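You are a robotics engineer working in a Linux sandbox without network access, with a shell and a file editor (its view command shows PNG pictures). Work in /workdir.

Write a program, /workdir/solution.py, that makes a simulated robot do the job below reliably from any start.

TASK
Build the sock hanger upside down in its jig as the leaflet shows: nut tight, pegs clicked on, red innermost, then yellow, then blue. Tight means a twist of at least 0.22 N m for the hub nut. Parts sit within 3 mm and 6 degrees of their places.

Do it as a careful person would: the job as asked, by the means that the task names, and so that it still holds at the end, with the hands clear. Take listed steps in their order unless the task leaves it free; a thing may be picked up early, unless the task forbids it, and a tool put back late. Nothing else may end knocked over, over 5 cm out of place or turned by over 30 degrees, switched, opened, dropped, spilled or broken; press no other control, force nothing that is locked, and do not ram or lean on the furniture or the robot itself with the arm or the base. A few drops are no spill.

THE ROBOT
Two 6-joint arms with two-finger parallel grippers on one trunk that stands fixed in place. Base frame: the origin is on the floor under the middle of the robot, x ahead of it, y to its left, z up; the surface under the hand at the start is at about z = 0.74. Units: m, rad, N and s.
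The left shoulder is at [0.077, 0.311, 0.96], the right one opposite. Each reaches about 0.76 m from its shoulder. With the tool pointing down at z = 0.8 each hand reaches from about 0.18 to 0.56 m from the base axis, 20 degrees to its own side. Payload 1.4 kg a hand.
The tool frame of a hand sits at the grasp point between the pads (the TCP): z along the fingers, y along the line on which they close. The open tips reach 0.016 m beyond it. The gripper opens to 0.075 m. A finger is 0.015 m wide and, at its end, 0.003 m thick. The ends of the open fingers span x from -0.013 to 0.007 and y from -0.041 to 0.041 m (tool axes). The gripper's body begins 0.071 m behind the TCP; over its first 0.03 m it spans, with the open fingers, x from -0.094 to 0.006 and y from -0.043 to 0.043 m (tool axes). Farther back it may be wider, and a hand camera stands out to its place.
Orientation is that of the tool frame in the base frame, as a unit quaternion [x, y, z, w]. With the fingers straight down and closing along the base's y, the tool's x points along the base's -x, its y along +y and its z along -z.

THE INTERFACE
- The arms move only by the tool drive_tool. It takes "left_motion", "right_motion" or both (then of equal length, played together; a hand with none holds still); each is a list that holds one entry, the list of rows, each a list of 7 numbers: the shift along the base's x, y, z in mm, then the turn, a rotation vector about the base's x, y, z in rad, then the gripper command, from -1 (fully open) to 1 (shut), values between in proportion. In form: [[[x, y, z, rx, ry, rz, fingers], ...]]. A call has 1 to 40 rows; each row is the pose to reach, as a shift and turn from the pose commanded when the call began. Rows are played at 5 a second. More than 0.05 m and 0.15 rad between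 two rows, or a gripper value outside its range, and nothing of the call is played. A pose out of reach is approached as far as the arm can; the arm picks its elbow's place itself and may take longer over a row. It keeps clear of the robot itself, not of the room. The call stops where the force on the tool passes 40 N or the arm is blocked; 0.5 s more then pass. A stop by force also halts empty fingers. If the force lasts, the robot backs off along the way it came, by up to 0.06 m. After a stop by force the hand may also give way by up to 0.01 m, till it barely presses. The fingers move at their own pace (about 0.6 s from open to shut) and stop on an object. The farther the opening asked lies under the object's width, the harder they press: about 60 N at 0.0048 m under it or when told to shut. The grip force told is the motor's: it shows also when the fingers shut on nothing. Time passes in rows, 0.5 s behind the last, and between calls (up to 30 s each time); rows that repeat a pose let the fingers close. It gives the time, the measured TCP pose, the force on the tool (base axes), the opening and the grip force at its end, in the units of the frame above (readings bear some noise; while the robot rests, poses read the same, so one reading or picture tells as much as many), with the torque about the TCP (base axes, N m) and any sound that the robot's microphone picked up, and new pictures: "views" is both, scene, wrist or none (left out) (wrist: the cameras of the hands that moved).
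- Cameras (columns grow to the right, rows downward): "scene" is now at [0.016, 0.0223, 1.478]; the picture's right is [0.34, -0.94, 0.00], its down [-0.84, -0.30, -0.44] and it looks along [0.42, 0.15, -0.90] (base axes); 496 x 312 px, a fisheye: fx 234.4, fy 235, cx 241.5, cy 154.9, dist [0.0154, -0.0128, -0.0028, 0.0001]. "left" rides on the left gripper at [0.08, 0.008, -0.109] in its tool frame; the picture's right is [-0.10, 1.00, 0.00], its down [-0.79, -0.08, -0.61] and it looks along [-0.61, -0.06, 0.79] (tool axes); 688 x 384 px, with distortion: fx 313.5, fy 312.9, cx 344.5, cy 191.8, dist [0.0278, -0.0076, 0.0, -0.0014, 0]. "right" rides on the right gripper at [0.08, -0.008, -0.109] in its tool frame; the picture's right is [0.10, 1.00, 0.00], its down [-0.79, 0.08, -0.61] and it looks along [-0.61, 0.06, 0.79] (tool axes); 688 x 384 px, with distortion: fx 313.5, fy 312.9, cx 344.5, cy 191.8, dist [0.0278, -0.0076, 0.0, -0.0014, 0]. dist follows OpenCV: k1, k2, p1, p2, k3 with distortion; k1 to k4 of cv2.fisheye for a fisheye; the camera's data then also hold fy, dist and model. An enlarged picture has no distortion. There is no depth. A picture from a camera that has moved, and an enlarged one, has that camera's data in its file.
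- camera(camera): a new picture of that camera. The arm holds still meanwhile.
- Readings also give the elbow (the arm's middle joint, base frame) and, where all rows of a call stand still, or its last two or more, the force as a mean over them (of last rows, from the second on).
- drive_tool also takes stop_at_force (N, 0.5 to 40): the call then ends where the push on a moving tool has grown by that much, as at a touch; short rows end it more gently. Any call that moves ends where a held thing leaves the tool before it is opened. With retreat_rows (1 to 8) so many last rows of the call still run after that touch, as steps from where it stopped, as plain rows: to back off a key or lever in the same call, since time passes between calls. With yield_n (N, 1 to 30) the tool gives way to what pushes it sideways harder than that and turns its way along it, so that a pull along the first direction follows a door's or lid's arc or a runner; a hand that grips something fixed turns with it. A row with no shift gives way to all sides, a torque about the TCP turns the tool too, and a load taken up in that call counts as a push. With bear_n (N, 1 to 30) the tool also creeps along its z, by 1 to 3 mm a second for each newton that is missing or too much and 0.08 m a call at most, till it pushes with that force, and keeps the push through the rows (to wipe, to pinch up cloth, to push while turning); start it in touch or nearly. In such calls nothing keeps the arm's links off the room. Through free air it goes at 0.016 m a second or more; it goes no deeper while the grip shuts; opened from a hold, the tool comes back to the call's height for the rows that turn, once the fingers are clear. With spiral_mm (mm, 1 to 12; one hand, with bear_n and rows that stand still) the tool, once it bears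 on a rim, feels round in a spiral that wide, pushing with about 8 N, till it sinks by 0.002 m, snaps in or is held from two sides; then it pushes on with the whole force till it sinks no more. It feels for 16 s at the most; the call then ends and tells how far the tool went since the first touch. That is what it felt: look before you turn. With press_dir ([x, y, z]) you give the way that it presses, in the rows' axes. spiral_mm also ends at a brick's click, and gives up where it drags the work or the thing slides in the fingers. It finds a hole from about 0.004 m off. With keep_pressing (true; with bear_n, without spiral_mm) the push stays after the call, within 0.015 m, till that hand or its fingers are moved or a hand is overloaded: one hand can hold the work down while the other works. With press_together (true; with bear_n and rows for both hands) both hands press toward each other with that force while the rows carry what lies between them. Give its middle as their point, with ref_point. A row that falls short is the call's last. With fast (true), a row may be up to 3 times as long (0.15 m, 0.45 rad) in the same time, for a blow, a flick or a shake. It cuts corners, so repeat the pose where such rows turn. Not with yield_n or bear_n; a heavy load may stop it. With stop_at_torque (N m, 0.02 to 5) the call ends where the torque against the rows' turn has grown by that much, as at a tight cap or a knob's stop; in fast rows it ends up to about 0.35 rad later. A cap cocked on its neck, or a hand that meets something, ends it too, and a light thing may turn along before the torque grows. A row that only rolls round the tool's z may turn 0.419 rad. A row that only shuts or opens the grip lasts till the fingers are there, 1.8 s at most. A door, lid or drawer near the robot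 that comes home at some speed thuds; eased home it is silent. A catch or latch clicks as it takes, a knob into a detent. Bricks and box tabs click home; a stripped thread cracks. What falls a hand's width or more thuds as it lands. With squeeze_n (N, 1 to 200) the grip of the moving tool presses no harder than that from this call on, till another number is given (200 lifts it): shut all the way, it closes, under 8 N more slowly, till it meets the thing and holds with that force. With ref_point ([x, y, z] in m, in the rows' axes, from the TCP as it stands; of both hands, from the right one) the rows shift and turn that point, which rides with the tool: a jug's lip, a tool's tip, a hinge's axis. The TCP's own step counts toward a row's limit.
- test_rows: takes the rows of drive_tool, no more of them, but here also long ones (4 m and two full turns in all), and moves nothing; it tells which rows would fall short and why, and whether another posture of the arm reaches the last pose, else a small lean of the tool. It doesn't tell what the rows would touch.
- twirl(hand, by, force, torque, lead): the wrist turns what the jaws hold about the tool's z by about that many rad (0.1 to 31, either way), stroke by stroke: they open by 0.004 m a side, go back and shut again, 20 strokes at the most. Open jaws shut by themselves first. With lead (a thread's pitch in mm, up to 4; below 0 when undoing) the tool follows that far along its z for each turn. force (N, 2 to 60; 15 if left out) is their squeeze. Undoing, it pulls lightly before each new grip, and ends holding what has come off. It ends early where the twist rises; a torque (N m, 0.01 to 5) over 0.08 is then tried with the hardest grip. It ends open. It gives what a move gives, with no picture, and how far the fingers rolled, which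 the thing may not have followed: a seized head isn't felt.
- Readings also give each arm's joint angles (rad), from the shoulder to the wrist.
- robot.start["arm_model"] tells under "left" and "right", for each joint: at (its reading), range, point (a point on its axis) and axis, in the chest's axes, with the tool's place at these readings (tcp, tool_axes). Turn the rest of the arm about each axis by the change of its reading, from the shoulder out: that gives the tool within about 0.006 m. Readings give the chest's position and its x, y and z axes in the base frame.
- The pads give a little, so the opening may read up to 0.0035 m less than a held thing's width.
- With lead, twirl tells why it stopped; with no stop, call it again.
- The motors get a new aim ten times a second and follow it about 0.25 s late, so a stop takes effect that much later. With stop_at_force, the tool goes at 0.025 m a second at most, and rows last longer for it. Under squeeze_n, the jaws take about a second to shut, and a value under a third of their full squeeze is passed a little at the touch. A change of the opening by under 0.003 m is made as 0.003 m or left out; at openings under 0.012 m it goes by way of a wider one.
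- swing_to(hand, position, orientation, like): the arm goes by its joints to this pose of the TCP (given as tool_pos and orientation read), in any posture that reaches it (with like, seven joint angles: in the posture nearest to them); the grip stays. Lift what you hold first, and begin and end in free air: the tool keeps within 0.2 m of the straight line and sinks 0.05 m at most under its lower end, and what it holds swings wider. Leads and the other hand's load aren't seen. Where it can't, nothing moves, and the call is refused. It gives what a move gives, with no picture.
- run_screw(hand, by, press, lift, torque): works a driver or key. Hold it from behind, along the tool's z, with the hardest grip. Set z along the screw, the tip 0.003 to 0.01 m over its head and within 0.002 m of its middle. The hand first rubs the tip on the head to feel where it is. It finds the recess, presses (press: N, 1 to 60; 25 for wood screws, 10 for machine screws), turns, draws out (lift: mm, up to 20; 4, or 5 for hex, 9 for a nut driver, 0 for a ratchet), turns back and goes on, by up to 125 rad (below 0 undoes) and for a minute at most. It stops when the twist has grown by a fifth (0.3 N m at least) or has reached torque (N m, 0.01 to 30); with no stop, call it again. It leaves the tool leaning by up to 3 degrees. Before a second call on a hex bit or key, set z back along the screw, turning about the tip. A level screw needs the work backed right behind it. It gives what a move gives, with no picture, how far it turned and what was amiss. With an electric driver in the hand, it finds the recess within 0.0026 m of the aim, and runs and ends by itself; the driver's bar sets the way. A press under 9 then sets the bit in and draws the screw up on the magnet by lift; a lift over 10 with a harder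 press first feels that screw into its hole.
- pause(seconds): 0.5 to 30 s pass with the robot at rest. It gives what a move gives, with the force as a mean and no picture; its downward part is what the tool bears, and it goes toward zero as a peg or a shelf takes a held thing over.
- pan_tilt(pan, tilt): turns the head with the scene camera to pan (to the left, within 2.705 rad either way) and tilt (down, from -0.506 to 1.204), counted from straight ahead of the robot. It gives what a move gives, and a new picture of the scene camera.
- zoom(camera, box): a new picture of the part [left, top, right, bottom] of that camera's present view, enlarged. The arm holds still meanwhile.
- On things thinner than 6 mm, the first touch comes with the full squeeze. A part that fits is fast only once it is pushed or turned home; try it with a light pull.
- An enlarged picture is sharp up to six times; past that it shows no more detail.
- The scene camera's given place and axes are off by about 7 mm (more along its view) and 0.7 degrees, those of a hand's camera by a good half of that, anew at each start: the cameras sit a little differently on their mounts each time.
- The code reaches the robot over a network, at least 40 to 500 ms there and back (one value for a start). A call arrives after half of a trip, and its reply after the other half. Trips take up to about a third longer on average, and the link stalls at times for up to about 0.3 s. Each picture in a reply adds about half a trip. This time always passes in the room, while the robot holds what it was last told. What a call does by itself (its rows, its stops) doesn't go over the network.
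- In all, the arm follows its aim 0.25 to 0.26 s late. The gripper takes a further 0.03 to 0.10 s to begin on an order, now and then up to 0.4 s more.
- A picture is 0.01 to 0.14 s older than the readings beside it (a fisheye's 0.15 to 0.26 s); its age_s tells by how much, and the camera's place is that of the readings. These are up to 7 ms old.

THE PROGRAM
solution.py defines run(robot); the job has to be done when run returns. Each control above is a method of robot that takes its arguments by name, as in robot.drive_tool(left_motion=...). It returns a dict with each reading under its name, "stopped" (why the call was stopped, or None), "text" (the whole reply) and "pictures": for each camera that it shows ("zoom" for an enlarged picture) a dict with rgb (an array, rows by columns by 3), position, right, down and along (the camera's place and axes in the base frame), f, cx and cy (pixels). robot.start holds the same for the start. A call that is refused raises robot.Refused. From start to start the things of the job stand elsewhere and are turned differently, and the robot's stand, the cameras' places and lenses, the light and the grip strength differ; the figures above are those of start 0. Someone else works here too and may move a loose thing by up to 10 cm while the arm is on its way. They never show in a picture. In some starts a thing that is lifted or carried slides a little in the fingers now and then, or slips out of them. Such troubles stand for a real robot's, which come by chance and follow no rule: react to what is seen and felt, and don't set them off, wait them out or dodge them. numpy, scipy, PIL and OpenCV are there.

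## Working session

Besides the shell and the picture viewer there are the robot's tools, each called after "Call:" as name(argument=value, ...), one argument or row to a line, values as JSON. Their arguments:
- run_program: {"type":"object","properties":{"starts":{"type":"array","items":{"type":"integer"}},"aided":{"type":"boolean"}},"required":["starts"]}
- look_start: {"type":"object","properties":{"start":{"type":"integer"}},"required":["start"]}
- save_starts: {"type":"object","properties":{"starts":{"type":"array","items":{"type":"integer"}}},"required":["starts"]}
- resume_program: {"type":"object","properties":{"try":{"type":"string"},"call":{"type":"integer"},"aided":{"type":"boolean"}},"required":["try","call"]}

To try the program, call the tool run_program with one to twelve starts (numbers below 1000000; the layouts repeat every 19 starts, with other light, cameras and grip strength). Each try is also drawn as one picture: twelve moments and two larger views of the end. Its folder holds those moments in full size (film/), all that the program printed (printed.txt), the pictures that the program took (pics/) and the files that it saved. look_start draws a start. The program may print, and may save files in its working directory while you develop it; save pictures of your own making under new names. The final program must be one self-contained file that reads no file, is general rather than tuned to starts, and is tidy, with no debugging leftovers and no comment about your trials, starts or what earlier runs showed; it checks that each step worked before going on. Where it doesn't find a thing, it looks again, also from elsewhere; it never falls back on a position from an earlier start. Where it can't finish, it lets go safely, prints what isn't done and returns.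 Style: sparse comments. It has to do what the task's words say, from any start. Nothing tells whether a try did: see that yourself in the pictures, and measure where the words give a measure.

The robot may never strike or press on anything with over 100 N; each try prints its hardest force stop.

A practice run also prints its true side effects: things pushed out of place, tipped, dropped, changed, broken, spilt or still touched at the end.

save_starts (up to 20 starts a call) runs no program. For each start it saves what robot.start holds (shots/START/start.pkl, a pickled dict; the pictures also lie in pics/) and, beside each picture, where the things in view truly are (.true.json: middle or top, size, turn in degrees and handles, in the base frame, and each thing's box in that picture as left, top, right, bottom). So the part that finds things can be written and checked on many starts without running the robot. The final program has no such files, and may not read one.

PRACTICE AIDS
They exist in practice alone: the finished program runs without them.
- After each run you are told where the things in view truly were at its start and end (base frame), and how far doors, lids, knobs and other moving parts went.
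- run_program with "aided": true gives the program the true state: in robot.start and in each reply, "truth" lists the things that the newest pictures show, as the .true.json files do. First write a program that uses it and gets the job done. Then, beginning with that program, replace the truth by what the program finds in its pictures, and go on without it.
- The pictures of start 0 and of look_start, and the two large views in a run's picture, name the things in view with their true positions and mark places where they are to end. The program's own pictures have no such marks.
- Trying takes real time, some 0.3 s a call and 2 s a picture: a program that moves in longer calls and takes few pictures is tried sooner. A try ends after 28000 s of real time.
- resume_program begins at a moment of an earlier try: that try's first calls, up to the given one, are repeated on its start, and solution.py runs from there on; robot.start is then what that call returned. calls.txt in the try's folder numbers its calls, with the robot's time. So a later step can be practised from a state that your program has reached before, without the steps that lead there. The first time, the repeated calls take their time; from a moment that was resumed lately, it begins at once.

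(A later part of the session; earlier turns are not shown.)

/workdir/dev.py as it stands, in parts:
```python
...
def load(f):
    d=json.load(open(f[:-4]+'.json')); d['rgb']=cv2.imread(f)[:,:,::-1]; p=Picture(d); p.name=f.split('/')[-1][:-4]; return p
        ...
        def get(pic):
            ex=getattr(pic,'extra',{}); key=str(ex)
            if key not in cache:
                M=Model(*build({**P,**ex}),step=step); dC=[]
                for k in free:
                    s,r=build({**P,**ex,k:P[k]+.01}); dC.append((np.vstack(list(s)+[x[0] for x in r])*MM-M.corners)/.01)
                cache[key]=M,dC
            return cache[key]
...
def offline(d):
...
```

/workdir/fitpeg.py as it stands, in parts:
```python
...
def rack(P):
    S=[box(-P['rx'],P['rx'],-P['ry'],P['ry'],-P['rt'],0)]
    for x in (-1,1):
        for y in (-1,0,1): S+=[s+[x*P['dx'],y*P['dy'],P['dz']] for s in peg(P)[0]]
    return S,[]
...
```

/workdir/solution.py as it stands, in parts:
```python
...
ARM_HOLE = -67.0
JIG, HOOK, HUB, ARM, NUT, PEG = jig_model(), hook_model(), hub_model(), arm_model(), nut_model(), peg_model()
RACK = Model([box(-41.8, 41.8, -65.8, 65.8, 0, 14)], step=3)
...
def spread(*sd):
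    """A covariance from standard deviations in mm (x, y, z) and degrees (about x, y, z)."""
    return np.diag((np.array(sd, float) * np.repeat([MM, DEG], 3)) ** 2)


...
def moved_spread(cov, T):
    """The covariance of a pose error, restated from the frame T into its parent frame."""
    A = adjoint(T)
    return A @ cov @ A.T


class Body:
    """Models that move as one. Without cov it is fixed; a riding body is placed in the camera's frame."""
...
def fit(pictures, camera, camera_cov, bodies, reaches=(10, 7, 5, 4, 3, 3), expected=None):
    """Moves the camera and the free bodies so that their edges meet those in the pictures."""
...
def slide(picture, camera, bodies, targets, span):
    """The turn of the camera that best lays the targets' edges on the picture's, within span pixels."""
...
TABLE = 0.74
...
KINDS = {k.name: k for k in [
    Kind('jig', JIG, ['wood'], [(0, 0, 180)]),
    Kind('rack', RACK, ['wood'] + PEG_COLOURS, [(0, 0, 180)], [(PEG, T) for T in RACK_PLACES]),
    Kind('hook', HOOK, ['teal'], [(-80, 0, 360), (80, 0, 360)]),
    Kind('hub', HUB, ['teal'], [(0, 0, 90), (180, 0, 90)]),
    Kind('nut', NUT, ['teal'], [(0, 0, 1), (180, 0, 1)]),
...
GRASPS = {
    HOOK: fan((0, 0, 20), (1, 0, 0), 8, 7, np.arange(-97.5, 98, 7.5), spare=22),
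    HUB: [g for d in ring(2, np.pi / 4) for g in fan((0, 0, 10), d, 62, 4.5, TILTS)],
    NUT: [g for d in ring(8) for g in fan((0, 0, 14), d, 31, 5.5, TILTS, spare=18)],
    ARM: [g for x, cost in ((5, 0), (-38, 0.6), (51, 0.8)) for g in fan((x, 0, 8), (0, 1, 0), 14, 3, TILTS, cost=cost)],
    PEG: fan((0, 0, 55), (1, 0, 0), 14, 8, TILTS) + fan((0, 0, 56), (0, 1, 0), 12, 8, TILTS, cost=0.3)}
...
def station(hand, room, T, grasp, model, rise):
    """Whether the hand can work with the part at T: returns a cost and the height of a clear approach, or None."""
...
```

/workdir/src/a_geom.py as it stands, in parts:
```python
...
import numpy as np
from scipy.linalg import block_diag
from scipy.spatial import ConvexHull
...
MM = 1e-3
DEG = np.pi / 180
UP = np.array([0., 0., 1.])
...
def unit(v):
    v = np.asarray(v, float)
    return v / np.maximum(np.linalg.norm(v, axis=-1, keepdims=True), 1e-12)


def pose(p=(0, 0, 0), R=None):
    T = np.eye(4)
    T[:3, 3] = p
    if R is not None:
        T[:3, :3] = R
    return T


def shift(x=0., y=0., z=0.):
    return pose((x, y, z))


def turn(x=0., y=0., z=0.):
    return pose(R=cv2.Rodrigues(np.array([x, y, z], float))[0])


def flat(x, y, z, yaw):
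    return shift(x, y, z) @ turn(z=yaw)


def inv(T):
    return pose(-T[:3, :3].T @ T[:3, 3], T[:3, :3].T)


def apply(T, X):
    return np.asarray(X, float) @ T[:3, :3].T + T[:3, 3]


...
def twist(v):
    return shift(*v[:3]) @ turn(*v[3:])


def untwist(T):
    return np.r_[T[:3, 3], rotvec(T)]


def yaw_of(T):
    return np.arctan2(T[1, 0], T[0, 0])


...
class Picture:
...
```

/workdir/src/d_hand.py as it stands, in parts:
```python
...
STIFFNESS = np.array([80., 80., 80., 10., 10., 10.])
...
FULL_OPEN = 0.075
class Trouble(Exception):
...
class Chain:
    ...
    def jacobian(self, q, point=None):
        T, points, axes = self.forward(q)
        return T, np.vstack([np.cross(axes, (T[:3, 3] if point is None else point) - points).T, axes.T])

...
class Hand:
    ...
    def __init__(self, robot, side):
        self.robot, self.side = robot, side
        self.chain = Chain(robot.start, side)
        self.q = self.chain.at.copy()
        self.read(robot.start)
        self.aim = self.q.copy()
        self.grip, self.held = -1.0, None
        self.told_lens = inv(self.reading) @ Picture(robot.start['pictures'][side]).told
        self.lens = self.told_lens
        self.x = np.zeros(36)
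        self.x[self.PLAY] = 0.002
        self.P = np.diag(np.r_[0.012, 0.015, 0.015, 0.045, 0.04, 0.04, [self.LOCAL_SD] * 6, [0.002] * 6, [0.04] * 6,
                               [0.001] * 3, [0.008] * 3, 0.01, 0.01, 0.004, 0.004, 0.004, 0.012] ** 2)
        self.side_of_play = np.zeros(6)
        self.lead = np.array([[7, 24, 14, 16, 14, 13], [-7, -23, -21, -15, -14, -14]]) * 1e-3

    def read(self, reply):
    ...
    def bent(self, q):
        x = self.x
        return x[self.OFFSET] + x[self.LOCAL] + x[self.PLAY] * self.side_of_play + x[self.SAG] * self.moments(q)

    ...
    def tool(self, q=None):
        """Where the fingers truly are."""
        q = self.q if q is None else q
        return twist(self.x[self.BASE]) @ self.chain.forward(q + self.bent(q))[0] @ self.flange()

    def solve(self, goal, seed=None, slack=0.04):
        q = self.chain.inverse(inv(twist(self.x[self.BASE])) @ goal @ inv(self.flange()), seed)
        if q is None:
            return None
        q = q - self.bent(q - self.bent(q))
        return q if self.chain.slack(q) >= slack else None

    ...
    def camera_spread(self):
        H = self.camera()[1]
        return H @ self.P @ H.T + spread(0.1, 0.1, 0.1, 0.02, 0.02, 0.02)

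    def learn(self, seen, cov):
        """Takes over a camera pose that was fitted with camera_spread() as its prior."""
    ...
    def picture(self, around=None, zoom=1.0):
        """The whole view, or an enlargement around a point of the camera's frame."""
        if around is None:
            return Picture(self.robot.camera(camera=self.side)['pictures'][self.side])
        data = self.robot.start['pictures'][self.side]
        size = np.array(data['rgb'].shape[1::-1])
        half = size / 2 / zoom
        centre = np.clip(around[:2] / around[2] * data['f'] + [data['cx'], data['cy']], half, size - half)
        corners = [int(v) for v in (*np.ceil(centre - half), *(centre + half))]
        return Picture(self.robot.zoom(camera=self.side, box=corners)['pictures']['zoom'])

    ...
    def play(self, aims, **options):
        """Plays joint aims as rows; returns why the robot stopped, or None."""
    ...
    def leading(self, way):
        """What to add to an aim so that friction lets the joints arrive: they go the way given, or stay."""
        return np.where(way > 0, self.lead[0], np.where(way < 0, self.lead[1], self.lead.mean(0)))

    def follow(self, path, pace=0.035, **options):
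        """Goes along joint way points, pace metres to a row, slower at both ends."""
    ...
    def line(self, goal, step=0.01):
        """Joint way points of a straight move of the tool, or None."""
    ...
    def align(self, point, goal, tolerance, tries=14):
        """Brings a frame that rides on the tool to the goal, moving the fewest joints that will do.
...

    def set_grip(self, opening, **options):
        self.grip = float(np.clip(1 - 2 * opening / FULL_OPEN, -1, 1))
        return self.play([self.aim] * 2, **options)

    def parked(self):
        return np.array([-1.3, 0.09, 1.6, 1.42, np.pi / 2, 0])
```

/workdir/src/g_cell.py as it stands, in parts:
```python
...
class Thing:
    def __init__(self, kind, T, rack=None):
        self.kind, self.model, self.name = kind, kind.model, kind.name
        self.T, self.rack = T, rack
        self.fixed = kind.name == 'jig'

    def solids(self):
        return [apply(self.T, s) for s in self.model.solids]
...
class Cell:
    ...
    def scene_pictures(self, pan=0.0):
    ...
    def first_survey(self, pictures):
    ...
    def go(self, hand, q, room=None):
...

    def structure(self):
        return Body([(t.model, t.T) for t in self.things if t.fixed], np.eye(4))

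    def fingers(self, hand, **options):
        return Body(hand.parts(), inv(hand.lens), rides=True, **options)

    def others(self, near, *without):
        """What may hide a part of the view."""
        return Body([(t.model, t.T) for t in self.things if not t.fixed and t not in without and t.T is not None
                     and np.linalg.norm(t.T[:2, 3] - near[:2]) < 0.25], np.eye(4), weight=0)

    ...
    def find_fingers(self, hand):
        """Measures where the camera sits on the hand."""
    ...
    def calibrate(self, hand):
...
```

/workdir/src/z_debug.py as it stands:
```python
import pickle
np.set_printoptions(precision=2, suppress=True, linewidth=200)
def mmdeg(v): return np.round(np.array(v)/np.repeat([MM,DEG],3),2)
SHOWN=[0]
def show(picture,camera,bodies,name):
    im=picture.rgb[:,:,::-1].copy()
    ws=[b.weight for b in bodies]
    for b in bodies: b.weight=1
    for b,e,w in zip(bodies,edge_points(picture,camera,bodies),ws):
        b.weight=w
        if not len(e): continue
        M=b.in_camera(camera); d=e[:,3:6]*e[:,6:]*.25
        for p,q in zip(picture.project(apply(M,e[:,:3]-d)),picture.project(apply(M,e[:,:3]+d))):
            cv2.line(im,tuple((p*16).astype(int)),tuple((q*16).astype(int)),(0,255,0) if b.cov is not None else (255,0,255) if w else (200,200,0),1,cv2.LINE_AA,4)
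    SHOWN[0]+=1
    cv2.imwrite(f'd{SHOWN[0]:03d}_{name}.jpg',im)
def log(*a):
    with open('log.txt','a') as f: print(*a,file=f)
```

```bash
cd /workdir
python3 - <<'EOF'
s=open('/workdir/src/d_hand.py').read()
s=s.replace("""    def set_grip(self""","""    def sinking(self, point):
        \"\"\"The way that a point goes, for each metre that it sinks, when only the shoulder moves; and the shoulder's turn.\"\"\"
        way = self.chain.jacobian(self.q + self.bent(self.q), apply(inv(twist(self.x[self.BASE])), point))[1][:3, 1]
        return way / -way[2], 1 / -way[2]

    def pressing(self, q, point, force):
        \"\"\"What to add to an aim so that the arm pushes with a force at a point.\"\"\"
        J = self.chain.jacobian(q + self.bent(q), apply(inv(twist(self.x[self.BASE])), point))[1]
        return J[:3].T @ force / STIFFNESS

    def set_grip(self""")
open('/workdir/src/d_hand.py','w').write(s)
s=open('/workdir/src/g_cell.py').read()
s=s.replace("""        self.fixed = kind.name == 'jig'
""","""        self.fixed = kind.name == 'jig'
        self.grasp = self.in_hand = self.doubt = None
""")
s=s.replace("""    def structure(self):
        return Body([(t.model, t.T) for t in self.things if t.fixed], np.eye(4))""","""    def structure(self, *without):
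        return Body([(t.model, t.T) for t in self.things if t.fixed and t not in without], np.eye(4))""")
open('/workdir/src/g_cell.py','w').write(s)
EOF
cat > src/h_hold.py <<'EOF'


# ---------------------------------------------------------------- picking up and putting down

class Lost(Trouble):
    """A thing is not where it should be."""


def in_frame(cov, frame, T):
    """A covariance of the pose T, given along the axes of another frame."""
    return moved_spread(cov, inv(T) @ frame)


def level(T):
    return pose(T[:3, 3])


class Handler(Cell):
    def look(self, hand, subjects, movers, close=None, reach=10):
        """Fits the camera, the subjects (bodies that stand for the movers) and what the hand holds to new pictures."""
        pictures = [hand.picture()]
        expected, cov = hand.camera()[0], hand.camera_spread()
        if close is not None:
            pictures.append(hand.picture(apply(inv(expected), close), 2.6))
        bodies = subjects + [self.structure(*movers), self.fingers(hand, weight=0),
                             self.others(hand.tool()[:3, 3], *movers)]
        held = self.find_held(hand, pictures, expected, bodies[:]) if hand.held else None
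        bodies += [held] if held else []
        best, rng = None, np.random.default_rng(0)
        for attempt in range(10 if subjects else 1):
            camera = expected
            for b in subjects:
                b.T = b.prior @ twist(rng.multivariate_normal(np.zeros(6), b.cov) * min(1, 0.5 * attempt))
                if reach > 10:
                    self.slide_body(pictures[0], camera, bodies, b, 2 * reach)
            if reach > 10 or attempt:
                camera = fit(pictures[:1], camera, cov, bodies, (24, 18, 12, 9), expected)[0]
            camera, seen_cov = fit(pictures, camera, cov, bodies, (10, 7, 5, 4, 3, 3), expected)
            score = min([b.match for b in subjects], default=1)
            if best is None or score > best[0]:
                best = score, camera, seen_cov, [(b.T, b.match, b.seen, getattr(b, 'post', None)) for b in bodies]
            if score > 0.6:
                break
        score, camera, seen_cov, states = best
        for b, state in zip(bodies, states):
            b.T, b.match, b.seen, b.post = state
        log('  look', mmdeg(untwist(inv(expected) @ camera)), ' '.join(f'{b.match:.2f}/{b.seen:.0f}' for b in bodies if b.weight), attempt,  # DEBUG
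            *[mmdeg(untwist(inv(b.prior) @ b.T)) for b in subjects])  # DEBUG
        for p in pictures: show(p, camera, bodies, 'look')  # DEBUG
        if score > 0.4:
            hand.learn(camera, seen_cov)
        if held:
            thing = hand.held
            log('    held', mmdeg(untwist(inv(thing.in_hand) @ hand.lens @ held.T)), 'sd', mmdeg(np.sqrt(np.diag(held.post))))  # DEBUG
            thing.in_hand = hand.lens @ held.T
        return score

    def slide_body(self, picture, camera, bodies, body, span):
        """Shifts a body, level, to where its edges fit best."""
        centre = np.mean([apply(body.T @ T, m.centre) for m, T in body.parts], axis=0)
        ray = camera[:3, :3] @ apply(inv(camera @ slide(picture, camera, bodies, [body], span)), centre)
        body.T = pose(camera[:3, 3] + ray * (centre[2] - camera[2, 3]) / ray[2] - centre) @ body.T

    def find_held(self, hand, pictures, camera, bodies):
        """The held thing as a body that rides with the camera."""
        thing = hand.held
        held = Body(thing.model, inv(hand.lens) @ thing.in_hand, thing.doubt, rides=True)
        return held

    def find_loose(self, hand, thing, rough):
        """Looks at a thing from close by; a peg in a rack is found by way of its rack."""
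        group = [t for t in self.things if thing.rack and thing.rack in (t, t.rack)] or [thing]
        centre = np.mean([apply(t.T, t.model.centre) for t in group], axis=0)
        frame = pose(np.r_[centre[:2], TABLE])
        doubt = spread(10, 10, 0.3, 0.2, 0.2, 3) if rough else spread(2, 2, 0.3, 0.2, 0.2, 2)
        body = Body([(t.model, inv(frame) @ t.T) for t in group], frame, doubt)
        if self.look(hand, [body], group, reach=22 if rough else 10) < 0.45 or body.seen < 15:
            raise Lost(f'the {thing.name} is not where it was')
        for t in group:
            t.T = body.T @ inv(frame) @ t.T

    def move(self, hand, goal, pace=0.02):
        path = hand.line(goal)
        if path is None:
            raise Trouble('a pose is out of reach')
        return hand.follow(path, pace)

    def pick(self, hand, thing, grasp, height):
        hand.grip = 1 - 2 * grasp.opening / FULL_OPEN
        self.go(hand, hand.solve(shift(z=height) @ thing.T @ grasp.T, slack=0))
        for rough in (True, False, False):
            self.find_loose(hand, thing, rough)
            hover = shift(z=height) @ thing.T @ grasp.T
            miss = untwist(inv(hover) @ hand.tool())
            log('  hover miss', mmdeg(miss))  # DEBUG
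            if np.abs(miss[:3]).max() < 5 * MM and np.abs(miss[3:]).max() < 3 * DEG:
                break
            self.move(hand, hover)
        self.move(hand, thing.T @ grasp.T, 0.012)
        hand.align(np.eye(4), thing.T @ grasp.T, (1.2, 1.0, 1.2, 1.5, 1.5, 1.5))
        log('  at grasp', mmdeg(untwist(inv(thing.T @ grasp.T) @ hand.tool())), hand.nudges)  # DEBUG
        self.find_loose(hand, thing, False)
        off = untwist(inv(hand.tool()) @ thing.T @ grasp.T) * [1, 0, 1, 0, 1, 0]
        hand.set_grip(0)
        log('  gripped', hand.opening / MM, mmdeg(off), 'moved', mmdeg(untwist(inv(thing.T @ grasp.T) @ hand.tool())))  # DEBUG
        if abs(hand.opening + 1.5 * MM - grasp.width) > 3.5 * MM:
            hand.set_grip(grasp.opening)
            self.move(hand, shift(z=height) @ hand.tool())
            raise Lost(f'the {thing.name} was not caught')
        thing.grasp, thing.in_hand = grasp, twist(off) @ inv(grasp.T)
        thing.doubt = in_frame(spread(1.5, 0.5, 1.5, 1, 3, 1), shift(z=0.009), thing.in_hand)
        if thing.model in (HOOK, HUB):
            thing.doubt = thing.doubt + spread(0, 0, 0, 0, 0, 6)
        hand.held, thing.T, thing.rack = thing, None, None
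        self.move(hand, shift(z=height) @ hand.tool(), 0.015)

    def carry(self, hand, goal):
        q = hand.solve(goal @ inv(hand.held.in_hand), slack=0)
        if q is None:
            raise Trouble('a pose is out of reach')
        self.go(hand, q)

    def aim_at(self, hand, goal, mouth, lift, gap, tolerance):
        """Holds the thing's mouth a gap over where it will engage, on the arc along which the shoulder lowers it."""
        target = shift(z=lift) @ goal @ pose(mouth)
        way = hand.sinking(target[:3, 3])[0]
        frame = pose(target[:3, 3] - gap * way, turn(*np.cross(UP, -unit(way)))[:3, :3] @ goal[:3, :3])
        point = hand.held.in_hand @ pose(mouth, goal[:3, :3].T @ frame[:3, :3])
        if np.linalg.norm((hand.tool() @ point)[:3, 3] - frame[:3, 3]) > 5 * MM:
            self.move(hand, frame @ inv(point), 0.01)
        before = untwist(inv(frame) @ hand.tool() @ point)
        hand.align(point, frame, tolerance)
        log('  aim', mmdeg(before), '->', mmdeg(untwist(inv(frame) @ hand.tool() @ point)), hand.nudges)  # DEBUG
        return np.abs(before / np.repeat([MM, DEG], 3) / tolerance).max()

    def offset(self, hand, goal):
        return untwist(inv(goal) @ hand.tool() @ hand.held.in_hand)

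    def sink(self, hand, goal, height):
        """Lowers the held thing by the shoulder alone till it is so high over the goal, or meets something."""
        part = hand.tool() @ hand.held.in_hand
        q = hand.q.copy()
        q[1] += hand.sinking(part[:3, 3])[1] * (part[2, 3] - goal[2, 3] - height)
        rest, push = hand.leading(np.zeros(6)), hand.leading(np.eye(6)[1])
        first = hand.q + rest + 0.8 * (push - rest)
        hand.play([first + (q + push - first) * k / 4 for k in (0, 1, 2, 3, 4, 4)])
        log('  sunk', mmdeg(self.offset(hand, goal)), hand.force)  # DEBUG

    def lower(self, hand, goal, height):
        self.move(hand, shift(z=height) @ goal @ inv(hand.held.in_hand), 0.008)
        log('  lowered', mmdeg(self.offset(hand, goal)), hand.force)  # DEBUG

    def release(self, hand, height):
        thing = hand.held
        thing.T, hand.held = hand.tool() @ thing.in_hand, None
        hand.aim = hand.q + hand.leading(np.zeros(6))
        hand.set_grip(thing.grasp.opening)
        self.move(hand, shift(z=height) @ hand.tool(), 0.015)
        return thing
EOF
cat > src/i_job.py <<'EOF'


# ---------------------------------------------------------------- the job

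class Seat:
    """How a part goes on: its mouth engages so many mm above its place, and the hand comes in from `rise` mm above."""

    def __init__(self, mouth, lift, rise, tolerance):
        self.mouth, self.lift, self.rise = np.array(mouth) * MM, lift * MM, rise * MM
        self.tolerance = np.array(tolerance)


SEATS = {HOOK: Seat((0, 0, -60), 66, 80, (1.2, 0.7, 2.5, 1, 1.5, 1)),
         HUB: Seat((0, 0, 0), 28.7, 44, (0.35, 0.35, 2, 1, 1, 0.6)),
         ARM: Seat((ARM_HOLE, 0, 0), 10, 28, (0.4, 0.4, 2, 1.2, 0.6, 0.4)),
         NUT: Seat((0, 0, 0), 12.7, 30, (0.35, 0.35, 2, 0.8, 0.8, 10)),
         PEG: Seat((0, 0, 0), 9, 26, (0.35, 0.35, 2, 1, 1, 1.5))}


def quarter(k):
    return turn(z=k * np.pi / 2)


class Job(Handler):
    def named(self, name, fixed):
        return [t for t in self.things if t.name == name and t.fixed == fixed]

    def stations(self, room, model, poses, rise):
        """For each hand and grasp that can serve one of the poses: cost, height of approach, and which pose."""
        found = {}
        for hand, grasp in product(self.hands, GRASPS[model]):
            ways = [(*way, k) for k, T in enumerate(poses) for way in [station(hand, room, T, grasp, model, rise)] if way]
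            if ways:
                found[hand, grasp] = min(ways)
        return found

    def choose(self, things, places):
        """The best way to bring one of the things to one of the places (each a list of equivalent poses)."""
        model, room = things[0].model, self.room()
        picks = [self.stations(self.room(t), model, [t.T], 0.03) for t in things]
        puts = [self.stations(room, model, poses, SEATS[model].rise) for poses in places]
        costs, ways = np.full((len(picks), len(puts)), 50.0), {}
        for (i, pick), (j, put) in product(enumerate(picks), enumerate(puts)):
            for key in pick.keys() & put.keys():
                cost = pick[key][0] + put[key][0] + key[1].cost
                if cost < costs[i, j]:
                    costs[i, j], ways[i, j] = cost, key
        pairs = [p for p in zip(*linear_sum_assignment(costs)) if p in ways]
        if not pairs:
            return None
        i, j = max(pairs, key=lambda p: (ways[p][0] is self.active, places[p[1]][0][0, 3]))
        key = ways[i, j]
        return things[i], j, puts[j][key][2], *key, picks[i][key][1], puts[j][key][1]

    def use(self, hand):
        if self.active not in (None, hand):
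            self.go(self.active, self.active.parked())
        self.active = hand

    def look_at_seat(self, hand, base, close=None):
        """Measures the part that the next one goes on."""
        if base is None:
            return self.look(hand, [], [], close)
        body = Body(base.model, base.T, spread(0.6, 0.6, 0.3, 0.3, 0.3, 0.3 if base.model is ARM else 2))
        if self.look(hand, [body], [base], close) > 0.4:
            base.T = body.T

    def put(self, hand, place, base, height):
        seat = SEATS[hand.held.model]
        self.carry(hand, shift(z=height) @ place())
        self.look_at_seat(hand, base)
        for _ in range(3):
            self.aim_at(hand, place(), seat.mouth, seat.lift, 4 * MM, seat.tolerance)
            self.look_at_seat(hand, base, apply(shift(z=seat.lift) @ place(), seat.mouth))
            if self.aim_at(hand, place(), seat.mouth, seat.lift, 4 * MM, seat.tolerance) < 2:
                break
        self.sink(hand, place(), seat.lift - 4 * MM)

    def check(self, hand, thing, goal):
        body = Body(thing.model, goal, spread(1, 1, 2, 2, 2, 3))
        self.look(hand, [body], [thing], goal[:3, 3])
        log('  PLACED', thing.name, mmdeg(untwist(inv(goal) @ body.T)), round(body.match, 2))  # DEBUG
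        thing.T, thing.fixed = body.T, True

    def mount(self, name, places):
        """places: for each free place, the part that it is on and functions that give its equivalent poses."""
        plan = self.choose(self.named(name, False), [[f() for f in poses] for _, poses in places])
        if plan is None:
            raise Trouble('no plan')
        thing, j, k, hand, grasp, low, high = plan
        base, place = places[j][0], places[j][1][k]
        log('MOUNT', name, hand.side, 'place', j, k, 'heights', round(low, 3), round(high, 3), 'grasp', mmdeg(untwist(grasp.T)), 't', hand.reply['clock'])  # DEBUG
        self.use(hand)
        self.pick(hand, thing, grasp, low)
        self.put(hand, place, base, high)
        self.finish(hand, place)
        self.release(hand, 0.035)
        self.check(hand, thing, place())
        del places[j]

    def finish(self, hand, place):
        self.lower(hand, place(), -1.5 * MM)

    def start(self):
        self.active = None
        for hand in self.hands:
            self.find_fingers(hand)
            hand.follow([hand.parked()])
        self.first_survey(self.scene_pictures())
        for hand in self.hands[::-1]:
            self.use(hand)
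            self.calibrate(hand)

    def hook_places(self):
        return [(None, [lambda k=k: self.jig.T @ shift(z=0.077) @ quarter(k) for k in (0, 2)])]

    def on_stem(self, z, k):
        hook = self.named('hook', True)[0]
        return flat(*apply(hook.T, [0, 0, 0.03])[:2], TABLE + z, yaw_of(self.jig.T)) @ quarter(k)

    def hub_places(self):
        return [(self.named('hook', True)[0], [lambda k=k: self.on_stem(0.082, k) for k in range(4)])]

    def arm_place(self, k):
        hub = self.named('hub', True)[0]
        cradle = apply(self.jig.T @ quarter(k), [0.16, 0, 0])
        pin = min((apply(hub.T @ quarter(j), [0.0214, 0, 0]) for j in range(4)), key=lambda p: np.linalg.norm(p - cradle))
        return flat(*pin[:2], TABLE + 0.086, np.arctan2(*(cradle - pin)[1::-1])) @ shift(x=-ARM_HOLE * MM)

    def arm_places(self):
        return [(self.named('hub', True)[0], [lambda k=k: self.arm_place(k)]) for k in range(4)]
EOF
sed -i 's/^from scipy.linalg import block_diag/from scipy.linalg import block_diag\nfrom scipy.optimize import linear_sum_assignment/' src/a_geom.py
cat >> src/z_debug.py <<'EOF'
def save(job,name):
    r=job.robot; job.robot=None
    for h in job.hands: h.robot=None
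    ids={id(m):k for k,m in dict(JIG=JIG,HOOK=HOOK,HUB=HUB,ARM=ARM,NUT=NUT,PEG=PEG,RACK=RACK).items()}
    ids.update({id(k):'K'+n for n,k in KINDS.items()})
    class P(pickle.Pickler):
        def persistent_id(s,o):
            if isinstance(o,type) and o.__name__ in globals() and globals()[o.__name__] is o and o.__module__==Job.__module__: return 'C'+o.__name__
            return ids.get(id(o))
    rep=[h.reply for h in job.hands]
    for h in job.hands: h.reply={'clock':h.reply['clock']}
    with open(f'state_{name}.pkl','wb') as f: P(f).dump(job)
    job.robot=r
    for h,x in zip(job.hands,rep): h.robot=r; h.reply=x
    log('SAVED',name,'call',r.calls)
def restore(robot,path):
    class U(pickle.Unpickler):
        def persistent_load(s,k): return KINDS[k[1:]] if k[0]=='K' else globals()[k[1:] if k[0]=='C' else k]
    job=U(open(path,'rb')).load(); job.robot=robot
    for h in job.hands: h.robot=robot
    return job
class Counted:
    def __init__(s,r,calls=0): s.r=r; s.calls=calls; s.start=r.start; s.Refused=r.Refused
    def __getattr__(s,k):
        f=getattr(s.r,k)
        def g(**a):
            s.calls+=1; x=f(**a)
            t=[l for l in x.get('text','').split('\n') if 'sound' in l.lower() or 'heard' in l.lower()]
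            if t: log('    SOUND',s.calls,t)
            return x
        return g
EOF
python3 - <<'EOF'
s=open('/workdir/src/d_hand.py').read()
s=s.replace("""            data = self.robot.start['pictures'][self.side]
""","").replace("""        data = self.robot.start['pictures'][self.side]
        size = np.array(data['rgb'].shape[1::-1])
""","""        size, f, c = self.optics
""").replace("around[:2] / around[2] * data['f'] + [data['cx'], data['cy']]","around[:2] / around[2] * f + c")
s=s.replace("""        self.told_lens = inv(self.reading) @ Picture(robot.start['pictures'][side]).told
""","""        first = Picture(robot.start['pictures'][side])
        self.optics = np.array([first.w, first.h]), first.f, first.c
        self.told_lens = inv(self.reading) @ first.told
""")
open('/workdir/src/d_hand.py','w').write(s)
EOF
cat > t/t3.py <<'EOF'
def run(robot):
    j=Job(Counted(robot)); j.start(); save(j,'cal')
    j.mount('hook',j.hook_places()); save(j,'hook')
    j.mount('hub',j.hub_places()); save(j,'hub')
    P=j.arm_places()
    for k in range(4): j.mount('arm',P); save(j,f'arm{k}')
EOF
python3 build.py t/t3.py; cat > dbg.py <<'EOF'
import runpy,pickle,os
g=runpy.run_path('solution.py')
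class R: start=pickle.load(open('shots/11/start.pkl','rb')); Refused=Exception
os.chdir('/tmp')
j=g['Job'](g['Counted'](R)); sv=pickle.load(open('/workdir/runs/015_start11/survey.pkl','rb')); j.things=[g['Thing'](g['KINDS'][k],T) for k,T in sv['things']]; j.jig=j.things[0]; j.board=sv['board']; j.active=None
g['save'](j,'x'); j=g['restore'](R,'state_x.pkl'); print(j.things[0].model is g['JIG'])
P=j.hook_places(); print(j.choose(j.named('hook',False),[[f() for f in p] for _,p in P])[1:])
EOF
time python3 dbg.py
```

```text
True
(np.int64(0), 0, <<run_path>.Hand object at 0x7f9d0e413b10>, <<run_path>.Grasp object at 0x7f9d0dc66c80>, 0.03, np.float64(0.08569591107735251))
real	0m8.287s
user	0m9.535s
sys	0m2.289s
```

```bash
cd /workdir && ls && wc -l src/*.py t/*.py
```

```text
ana1.pkl
ana1.py
ana2.py
ana3.py
base.py
build.py
cal.py
dbg.py
dev.py
feas.py
fitfin.py
fitjig.py
fitjig2.py
fitparts.py
fitpeg.py
jigfit.pkl
jigfit2.pkl
lay.py
lay19.py
mont.py
pics
runs
shots
solution.py
src
start0
sv.py
t
v
  260 src/a_geom.py
   72 src/b_parts.py
  135 src/c_fit.py
  279 src/d_hand.py
  263 src/e_find.py
  152 src/f_plan.py
  149 src/g_cell.py
  159 src/h_hold.py
  131 src/i_job.py
   49 src/z_debug.py
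   23 t/t1.py
   11 t/t2.py
    6 t/t3.py
 1689 total
```

```bash
cd /workdir && cat src/a_geom.py src/b_parts.py
```

```text
from itertools import product

import cv2
import numpy as np
from scipy.linalg import block_diag
from scipy.optimize import linear_sum_assignment
from scipy.spatial import ConvexHull
from scipy.spatial.transform import Rotation

MM = 1e-3
DEG = np.pi / 180
UP = np.array([0., 0., 1.])


# ---------------------------------------------------------------- poses

def unit(v):
    v = np.asarray(v, float)
    return v / np.maximum(np.linalg.norm(v, axis=-1, keepdims=True), 1e-12)


def pose(p=(0, 0, 0), R=None):
    T = np.eye(4)
    T[:3, 3] = p
    if R is not None:
        T[:3, :3] = R
    return T


def shift(x=0., y=0., z=0.):
    return pose((x, y, z))


def turn(x=0., y=0., z=0.):
    return pose(R=cv2.Rodrigues(np.array([x, y, z], float))[0])


def flat(x, y, z, yaw):
    return shift(x, y, z) @ turn(z=yaw)


def inv(T):
    return pose(-T[:3, :3].T @ T[:3, 3], T[:3, :3].T)


def apply(T, X):
    return np.asarray(X, float) @ T[:3, :3].T + T[:3, 3]


def rotvec(R):
    return Rotation.from_matrix(R[:3, :3]).as_rotvec()


def twist(v):
    return shift(*v[:3]) @ turn(*v[3:])


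def untwist(T):
    return np.r_[T[:3, 3], rotvec(T)]


def yaw_of(T):
    return np.arctan2(T[1, 0], T[0, 0])


def lean_of(T):
    return np.arccos(np.clip(T[2, 2], -1, 1))


def wrap(a, period=2 * np.pi):
    return (a + period / 2) % period - period / 2


# ---------------------------------------------------------------- shapes (in mm)

def box(x0, x1, y0, y1, z0, z1):
    return np.array([[x, y, z] for x in (x0, x1) for y in (y0, y1) for z in (z0, z1)], float)


def prism(profile, axis, a, b):
    return np.array([np.insert(np.array(p, float), axis, c) for p in profile for c in (a, b)])


def circle(r, z, x=0., y=0., n=24):
    a = np.arange(n) * 2 * np.pi / n
    return np.c_[x + r * np.cos(a), y + r * np.sin(a), np.full(n, z)]


def lathe(profile, x=0., y=0., n=24):
    return np.vstack([circle(r, z, x, y, n) for r, z in profile])


def spun(points, quarter):
    return apply(turn(z=quarter * np.pi / 2), points)


def hull_edges(points):
    hull = ConvexHull(points)
    planes = hull.equations
    edges = []
    for i, (face, others) in enumerate(zip(hull.simplices, hull.neighbors)):
        for k, j in enumerate(others):
            if j > i and planes[i, :3] @ planes[j, :3] < 0.9995:
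                edges.append((*np.delete(face, k), i, j))
    keep = np.unique(np.round(planes / [1, 1, 1, 100], 4), axis=0, return_index=True)[1]
    return planes[keep], [(a, b, planes[i, :3], planes[j, :3]) for a, b, i, j in edges]


class Model:
    """A union of convex solids, with points along its edges; rims are the outlines of holes.

    Of a dark body only the silhouette shows."""

    def __init__(self, solids, rims=(), step=2.5, dark=False):
        self.dark = dark
        planes, edges, base = [], [], 0
        for points in solids:
            p, e = hull_edges(points)
            planes.append(p)
            edges += [(a + base, b + base, m, n, m @ n < 0.85) for a, b, m, n in e]
            base += len(points)
        for points, normal in rims:
            k = len(points)
            edges += [(base + i, base + (i + 1) % k, normal, normal, True) for i in range(k)]
            base += k
        self.solids = [s * MM for s in solids]
        self.corners = np.vstack(list(solids) + [r[0] for r in rims]) * MM
        self.planes = np.vstack(planes) * [1, 1, 1, MM]
        self.first = np.cumsum([0] + [len(p) for p in planes[:-1]])
        a, b, m, n, sharp = (np.array(c) for c in zip(*edges))
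        span = self.corners[b] - self.corners[a]
        length = np.linalg.norm(span, axis=1)
        count = np.maximum(1, np.round(length / (step * MM)).astype(int))
        e = np.repeat(np.arange(len(a)), count)
        t = (np.concatenate([np.arange(c) for c in count]) + 0.5) / count[e]
        X = self.corners[a[e]] + t[:, None] * span[e]
        is_rim = np.all(m[e] == n[e], axis=1)
        keep = is_rim | self.creased(X, unit(span[e]), m[e])
        e, t = e[keep], t[keep]
        self.ends = a[e], b[e], t
        self.X, self.tangent = X[keep], unit(span[e])
        self.m, self.n, self.sharp = m[e], n[e], sharp[e]
        self.length = (length / count)[e]
        self.centre = (self.corners.min(0) + self.corners.max(0)) / 2
        self.radius = np.linalg.norm(self.corners - self.centre, axis=1).max()

    def distance(self, X):
        d = X @ self.planes[:, :3].T + self.planes[:, 3]
        return np.maximum.reduceat(d, self.first, axis=1).min(1)

    def creased(self, X, tangent, normal):
        """False for edges that lie buried, or in the joint between two flush solids."""
        side = np.cross(tangent, normal)
        angles = (np.arange(36) + 0.5) * np.pi / 18
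        inside = sum((self.distance(X + 0.25 * MM * (np.cos(a) * normal + np.sin(a) * side)) < 0) * 1
                     for a in angles)
        return (inside != 18) & (inside < 34)

    def hides(self, eye, X, grow=-0.15 * MM):
        """Whether the body lies between the eye and the points (all in its own frame)."""
        d0 = (self.planes[:, :3] @ eye + self.planes[:, 3] - grow).astype(np.float32)
        slope = (X - eye).astype(np.float32) @ self.planes[:, :3].T.astype(np.float32)
        slope[slope == 0] = 1e-12
        t = -d0 / slope
        enter = np.maximum.reduceat(np.where(slope < 0, t, -np.inf), self.first, axis=1)
        leave = np.minimum.reduceat(np.where(slope > 0, t, np.inf), self.first, axis=1)
        return ((enter < leave) & (enter < 1) & (leave > 0)).any(1)

    def outline(self, eye):
        """Indices of the edge points that may show from the eye."""
        a = np.einsum('ij,ij->i', eye - self.X, self.m) > 0
        b = np.einsum('ij,ij->i', eye - self.X, self.n) > 0
        if not self.dark:
            return np.flatnonzero((a != b) | (a & b & self.sharp))
        i = np.flatnonzero(a != b)
        ray = self.X[i] - eye
        aside = 0.5 * MM * unit(np.cross(self.tangent[i], ray))
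        return i[self.hides(eye, eye + 3 * (ray + aside), 0) != self.hides(eye, eye + 3 * (ray - aside), 0)]


# ---------------------------------------------------------------- pictures

class Picture:
    def __init__(self, data):
        self.rgb = np.ascontiguousarray(data['rgb'])
        self.h, self.w = self.rgb.shape[:2]
        axes = np.array([data['right'], data['down'], data['along']], float).T
        self.told = pose(data['position'], Rotation.from_matrix(axes).as_matrix())
        self.f = np.array([data['f'], data.get('fy', data['f'])], float)
        self.c = np.array([data['cx'], data['cy']], float)
        self.dist = np.array(data['dist'], float) if 'dist' in data else None
        self.fisheye = data.get('model') == 'fisheye'
        self.soft = cv2.GaussianBlur(self.rgb.astype(np.float32), (0, 0), 0.8)
        self.tone = np.log(self.soft + 25)
        self.maps = None

    def project(self, X):
        X = np.atleast_2d(X)
        p = X[:, :2] / np.maximum(X[:, 2:], 1e-3)
        if self.dist is not None:
            k, r2 = self.dist, (p ** 2).sum(1, keepdims=True)
            if self.fisheye:
                r = np.sqrt(r2) + 1e-9
                t = np.arctan(r)
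                p = p / r * t * (1 + k[0] * t**2 + k[1] * t**4 + k[2] * t**6 + k[3] * t**8)
            else:
                r2 = np.minimum(r2, 3)
                xy = 2 * p[:, :1] * p[:, 1:]
                p = p * (1 + k[0] * r2 + k[1] * r2**2) + xy * k[[2, 3]] + (r2 + 2 * p**2) * k[[3, 2]]
        return p * self.f + self.c

    def rays(self, uv):
        uv = np.array(uv, float).reshape(-1, 1, 2)
        K = np.array([[self.f[0], 0, self.c[0]], [0, self.f[1], self.c[1]], [0, 0, 1]])
        if self.fisheye:
            p = cv2.fisheye.undistortPoints(uv, K, self.dist)
        else:
            p = cv2.undistortPoints(uv, K, self.dist)
        return np.c_[p.reshape(-1, 2), np.ones(len(uv))]

    def holds(self, uv, margin=0):
        return ((uv >= margin) & (uv <= [self.w - 1 - margin, self.h - 1 - margin])).all(-1)

    def sample(self, image, uv):
        uv = uv.astype(np.float32)
        return cv2.remap(image, uv[..., 0], uv[..., 1], cv2.INTER_LINEAR, borderMode=cv2.BORDER_REPLICATE)

    def contrast(self, uv, normal, reach):
        """The colour step across each edge point, at whole pixels from -reach to reach along its normal."""
        s = np.arange(-reach - 1, reach + 2)[None, :, None]
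        along = normal[:, None, ::-1] * [-1, 1]
        line = uv[:, None] + s * normal[:, None]
        value = sum(self.sample(self.soft, line + k * along) for k in (-3, -1.5, 0, 1.5, 3)) / 5
        step = (value[:, 2:] - value[:, :-2]) / 2 / (value.mean((1, 2), keepdims=True) + 25)
        grey = step.mean(2, keepdims=True)
        return np.sqrt((grey[..., 0] * (1 if reach < 7 else 0.3)) ** 2 + 2 * ((step - grey) ** 2).sum(2))

    def nearest_edges(self, uv, normal, reach):
        g = self.contrast(uv, normal, reach)
        s = np.arange(-reach + 1, reach)
        mid = g[:, 1:-1]
        peak = (mid >= g[:, :-2]) & (mid > g[:, 2:])
        merit = peak * mid / (mid + 0.05) * np.exp(-(s / (0.75 * reach)) ** 2)
        k, i = merit.argmax(1), np.arange(len(g))
        a, b, c = g[i, k], g[i, k + 1], g[i, k + 2]
        offset = s[k] + np.clip(0.5 * (a - c) / np.minimum(a - 2 * b + c, -1e-9), -0.5, 0.5)
        return offset, peak[i, k] * b ** 2 / (b ** 2 + 0.02 ** 2)

    def oriented(self):
        """Edge strength (0 to 1) across each of eight directions."""
        if self.maps is None:
            gx, gy = (cv2.Sobel(self.tone, cv2.CV_32F, *d) / 8 for d in ((1, 0), (0, 1)))
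            gx, gy = (np.dstack([g.mean(2), 1.4 * (g - g.mean(2, keepdims=True))]) for g in (gx, gy))
            xx, xy, yy = (gx * gx).sum(2), (gx * gy).sum(2), (gy * gy).sum(2)
            maps = []
            for a in np.arange(8) * np.pi / 8:
                g = np.maximum(0, np.cos(2 * a) * (xx - yy) + 2 * np.sin(2 * a) * xy).astype(np.float32)
                maps.append(g / (xx + yy + 0.025 ** 2))
            self.maps = np.array(maps) ** 2
        return self.maps


# ---------------------------------------------------------------- the parts (in mm, z up from their feet)

def jig_model():
    solids = [box(-175, 175, -15.8, 15.8, 0, 8), box(-15.8, 15.8, -175, 175, 0, 8), box(-38, 38, -30, 30, 0, 8)]
    for q in (0, 2):
        cheek = prism([(4.15, 8), (30, 8), (30, 77), (6.4, 77), (4.15, 73.7)], 0, -38, 38)
        solids += [spun(s, q) for s in (cheek, box(28.8, 38, -4.15, 4.15, 8, 73.8), box(-12, 12, 20.1, 30, 77, 81.3))]
    rail = np.array([(8.1, 85.5), (14, 85.5), (14, 94), (10.4, 94), (8.1, 89.9)])
    for q in range(4):
        solids.append(spun(box(150.1, 170, -13.9, 13.9, 8, 85.5), q))
        solids += [spun(prism(rail * [s, 1], 0, 150.1, 170), q) for s in (1, -1)]
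    return Model(solids, step=3)


def hook_model():
    b = np.arange(12) * np.pi / 6
    rings = [np.c_[(25 + 3.5 * np.cos(b)) * np.sin(t), 3.5 * np.sin(b), -37.5 + (25 + 3.5 * np.cos(b)) * np.cos(t)]
             for t in np.linspace(0.40, 5.22, 14)]
    bend = np.vstack([rings[0], np.c_[np.zeros(12), 3.5 * np.sin(b), -11.5 + 3.5 * np.cos(b)]])
    solids = [box(-14, 14, -14, 14, 0, 5), lathe([(4, 5), (4, 32.7), (3.1, 33.7)], n=16),
              lathe([(3.5, 0), (3.5, -14)], n=16), bend] + [np.vstack(rings[i:i + 2]) for i in range(13)]
    return Model(solids, step=2)


def hub_model():
    def sector(w, z):
        a = np.linspace(np.arcsin(w / 31), np.arccos(w / 31), 7)
        return np.r_[np.c_[31 * np.cos(a), 31 * np.sin(a), np.full(7, z)], [[w, w, z]]]

    solids = [lathe([(31, 0), (31, 4)], n=48), lathe([(8.35, 4), (8.35, 14.5)])]
    for q in range(4):
        solids.append(spun(np.vstack([sector(7.33, 4), sector(7.33, 12.5), sector(8.7, 14.5)]), q))
        solids.append(spun(lathe([(3, 4), (3, 12.4), (2, 13.5)], 21.4, 0, 12), q))
    return Model(solids, [(circle(4.35, 14.5), UP)], step=2)


def arm_model():
    solids = [box(-80, 80, -7, 7, 0, 12)] + [lathe([(3, 12), (3, 21)], x, 0, 12) for x in STUDS]
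    return Model(solids, [(circle(3.6, 12, ARM_HOLE, 0, 16), UP)], step=2)


def nut_model():
    solids = [lathe([(28, 0), (28, 3.6)], n=48), lathe([(15.4, 3.6), (15.4, 20)], n=32)]
    return Model(solids, [(circle(4.05, 20), UP)], step=2)


def peg_model():
    solids = [lathe([(6.85, 0), (6.85, 12.3)], n=16), box(-1.55, 1.55, -2.75, 2.75, 12.3, 44.2)]
    for q in (0, 2):
        solids.append(spun(prism([(9.5, 16.8), (12.3, 16.8), (7.3, 44.2), (1.3, 44.2)], 1, -5.95, 5.95), q))
        solids.append(spun(prism([(0, 44.2), (7.3, 44.2), (6.4, 65.4), (3.9, 74), (0, 69.3)], 1, -5.95, 5.95), q))
    solids.append(lathe([(3.2, -6.3), (3.2, 6.3)], n=12)[:, [0, 2, 1]] + [0, 0, 43.1])
    return Model(solids, step=2)


def finger_model(side):
    levels = [(16, 5.9, -4.7, 0, 2.8), (4.3, 6, -15.2, 0, 4.8), (-11, 6.1, -29, 0.8, 7.5), (-25, 6, -41.6, 1.7, 13.2),
              (-39.7, 6, -56.3, 1.6, 19.4), (-51, 6.2, -89.4, 2.1, 23.8), (-60.4, 3.2, -91.7, 2.5, 25.1)]
    cuts = [box(back, front, side * inner, side * outer, z, z)[::2] for z, front, back, inner, outer in levels]
    return Model([np.vstack(cuts[k:k + 2]) for k in range(len(cuts) - 1)], step=2, dark=True)


STUDS = (-17.0, 28.3, 73.6)
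ARM_HOLE = -67.0
JIG, HOOK, HUB, ARM, NUT, PEG = jig_model(), hook_model(), hub_model(), arm_model(), nut_model(), peg_model()
RACK = Model([box(-41.8, 41.8, -65.8, 65.8, 0, 14)], step=3)
RACK_PLACES = [shift(x * 22.5 * MM, y * 44 * MM, 14 * MM) for x in (-1, 1) for y in (-1, 0, 1)]
FINGERS = {1: finger_model(1), -1: finger_model(-1)}
PALM = Model([box(-94, 7, -45, 45, -85, -60), lathe([(31, -85), (31, -175)], -44, 0, 12),
              box(-94, -70, -20, 20, -103, -85)], step=8)
```

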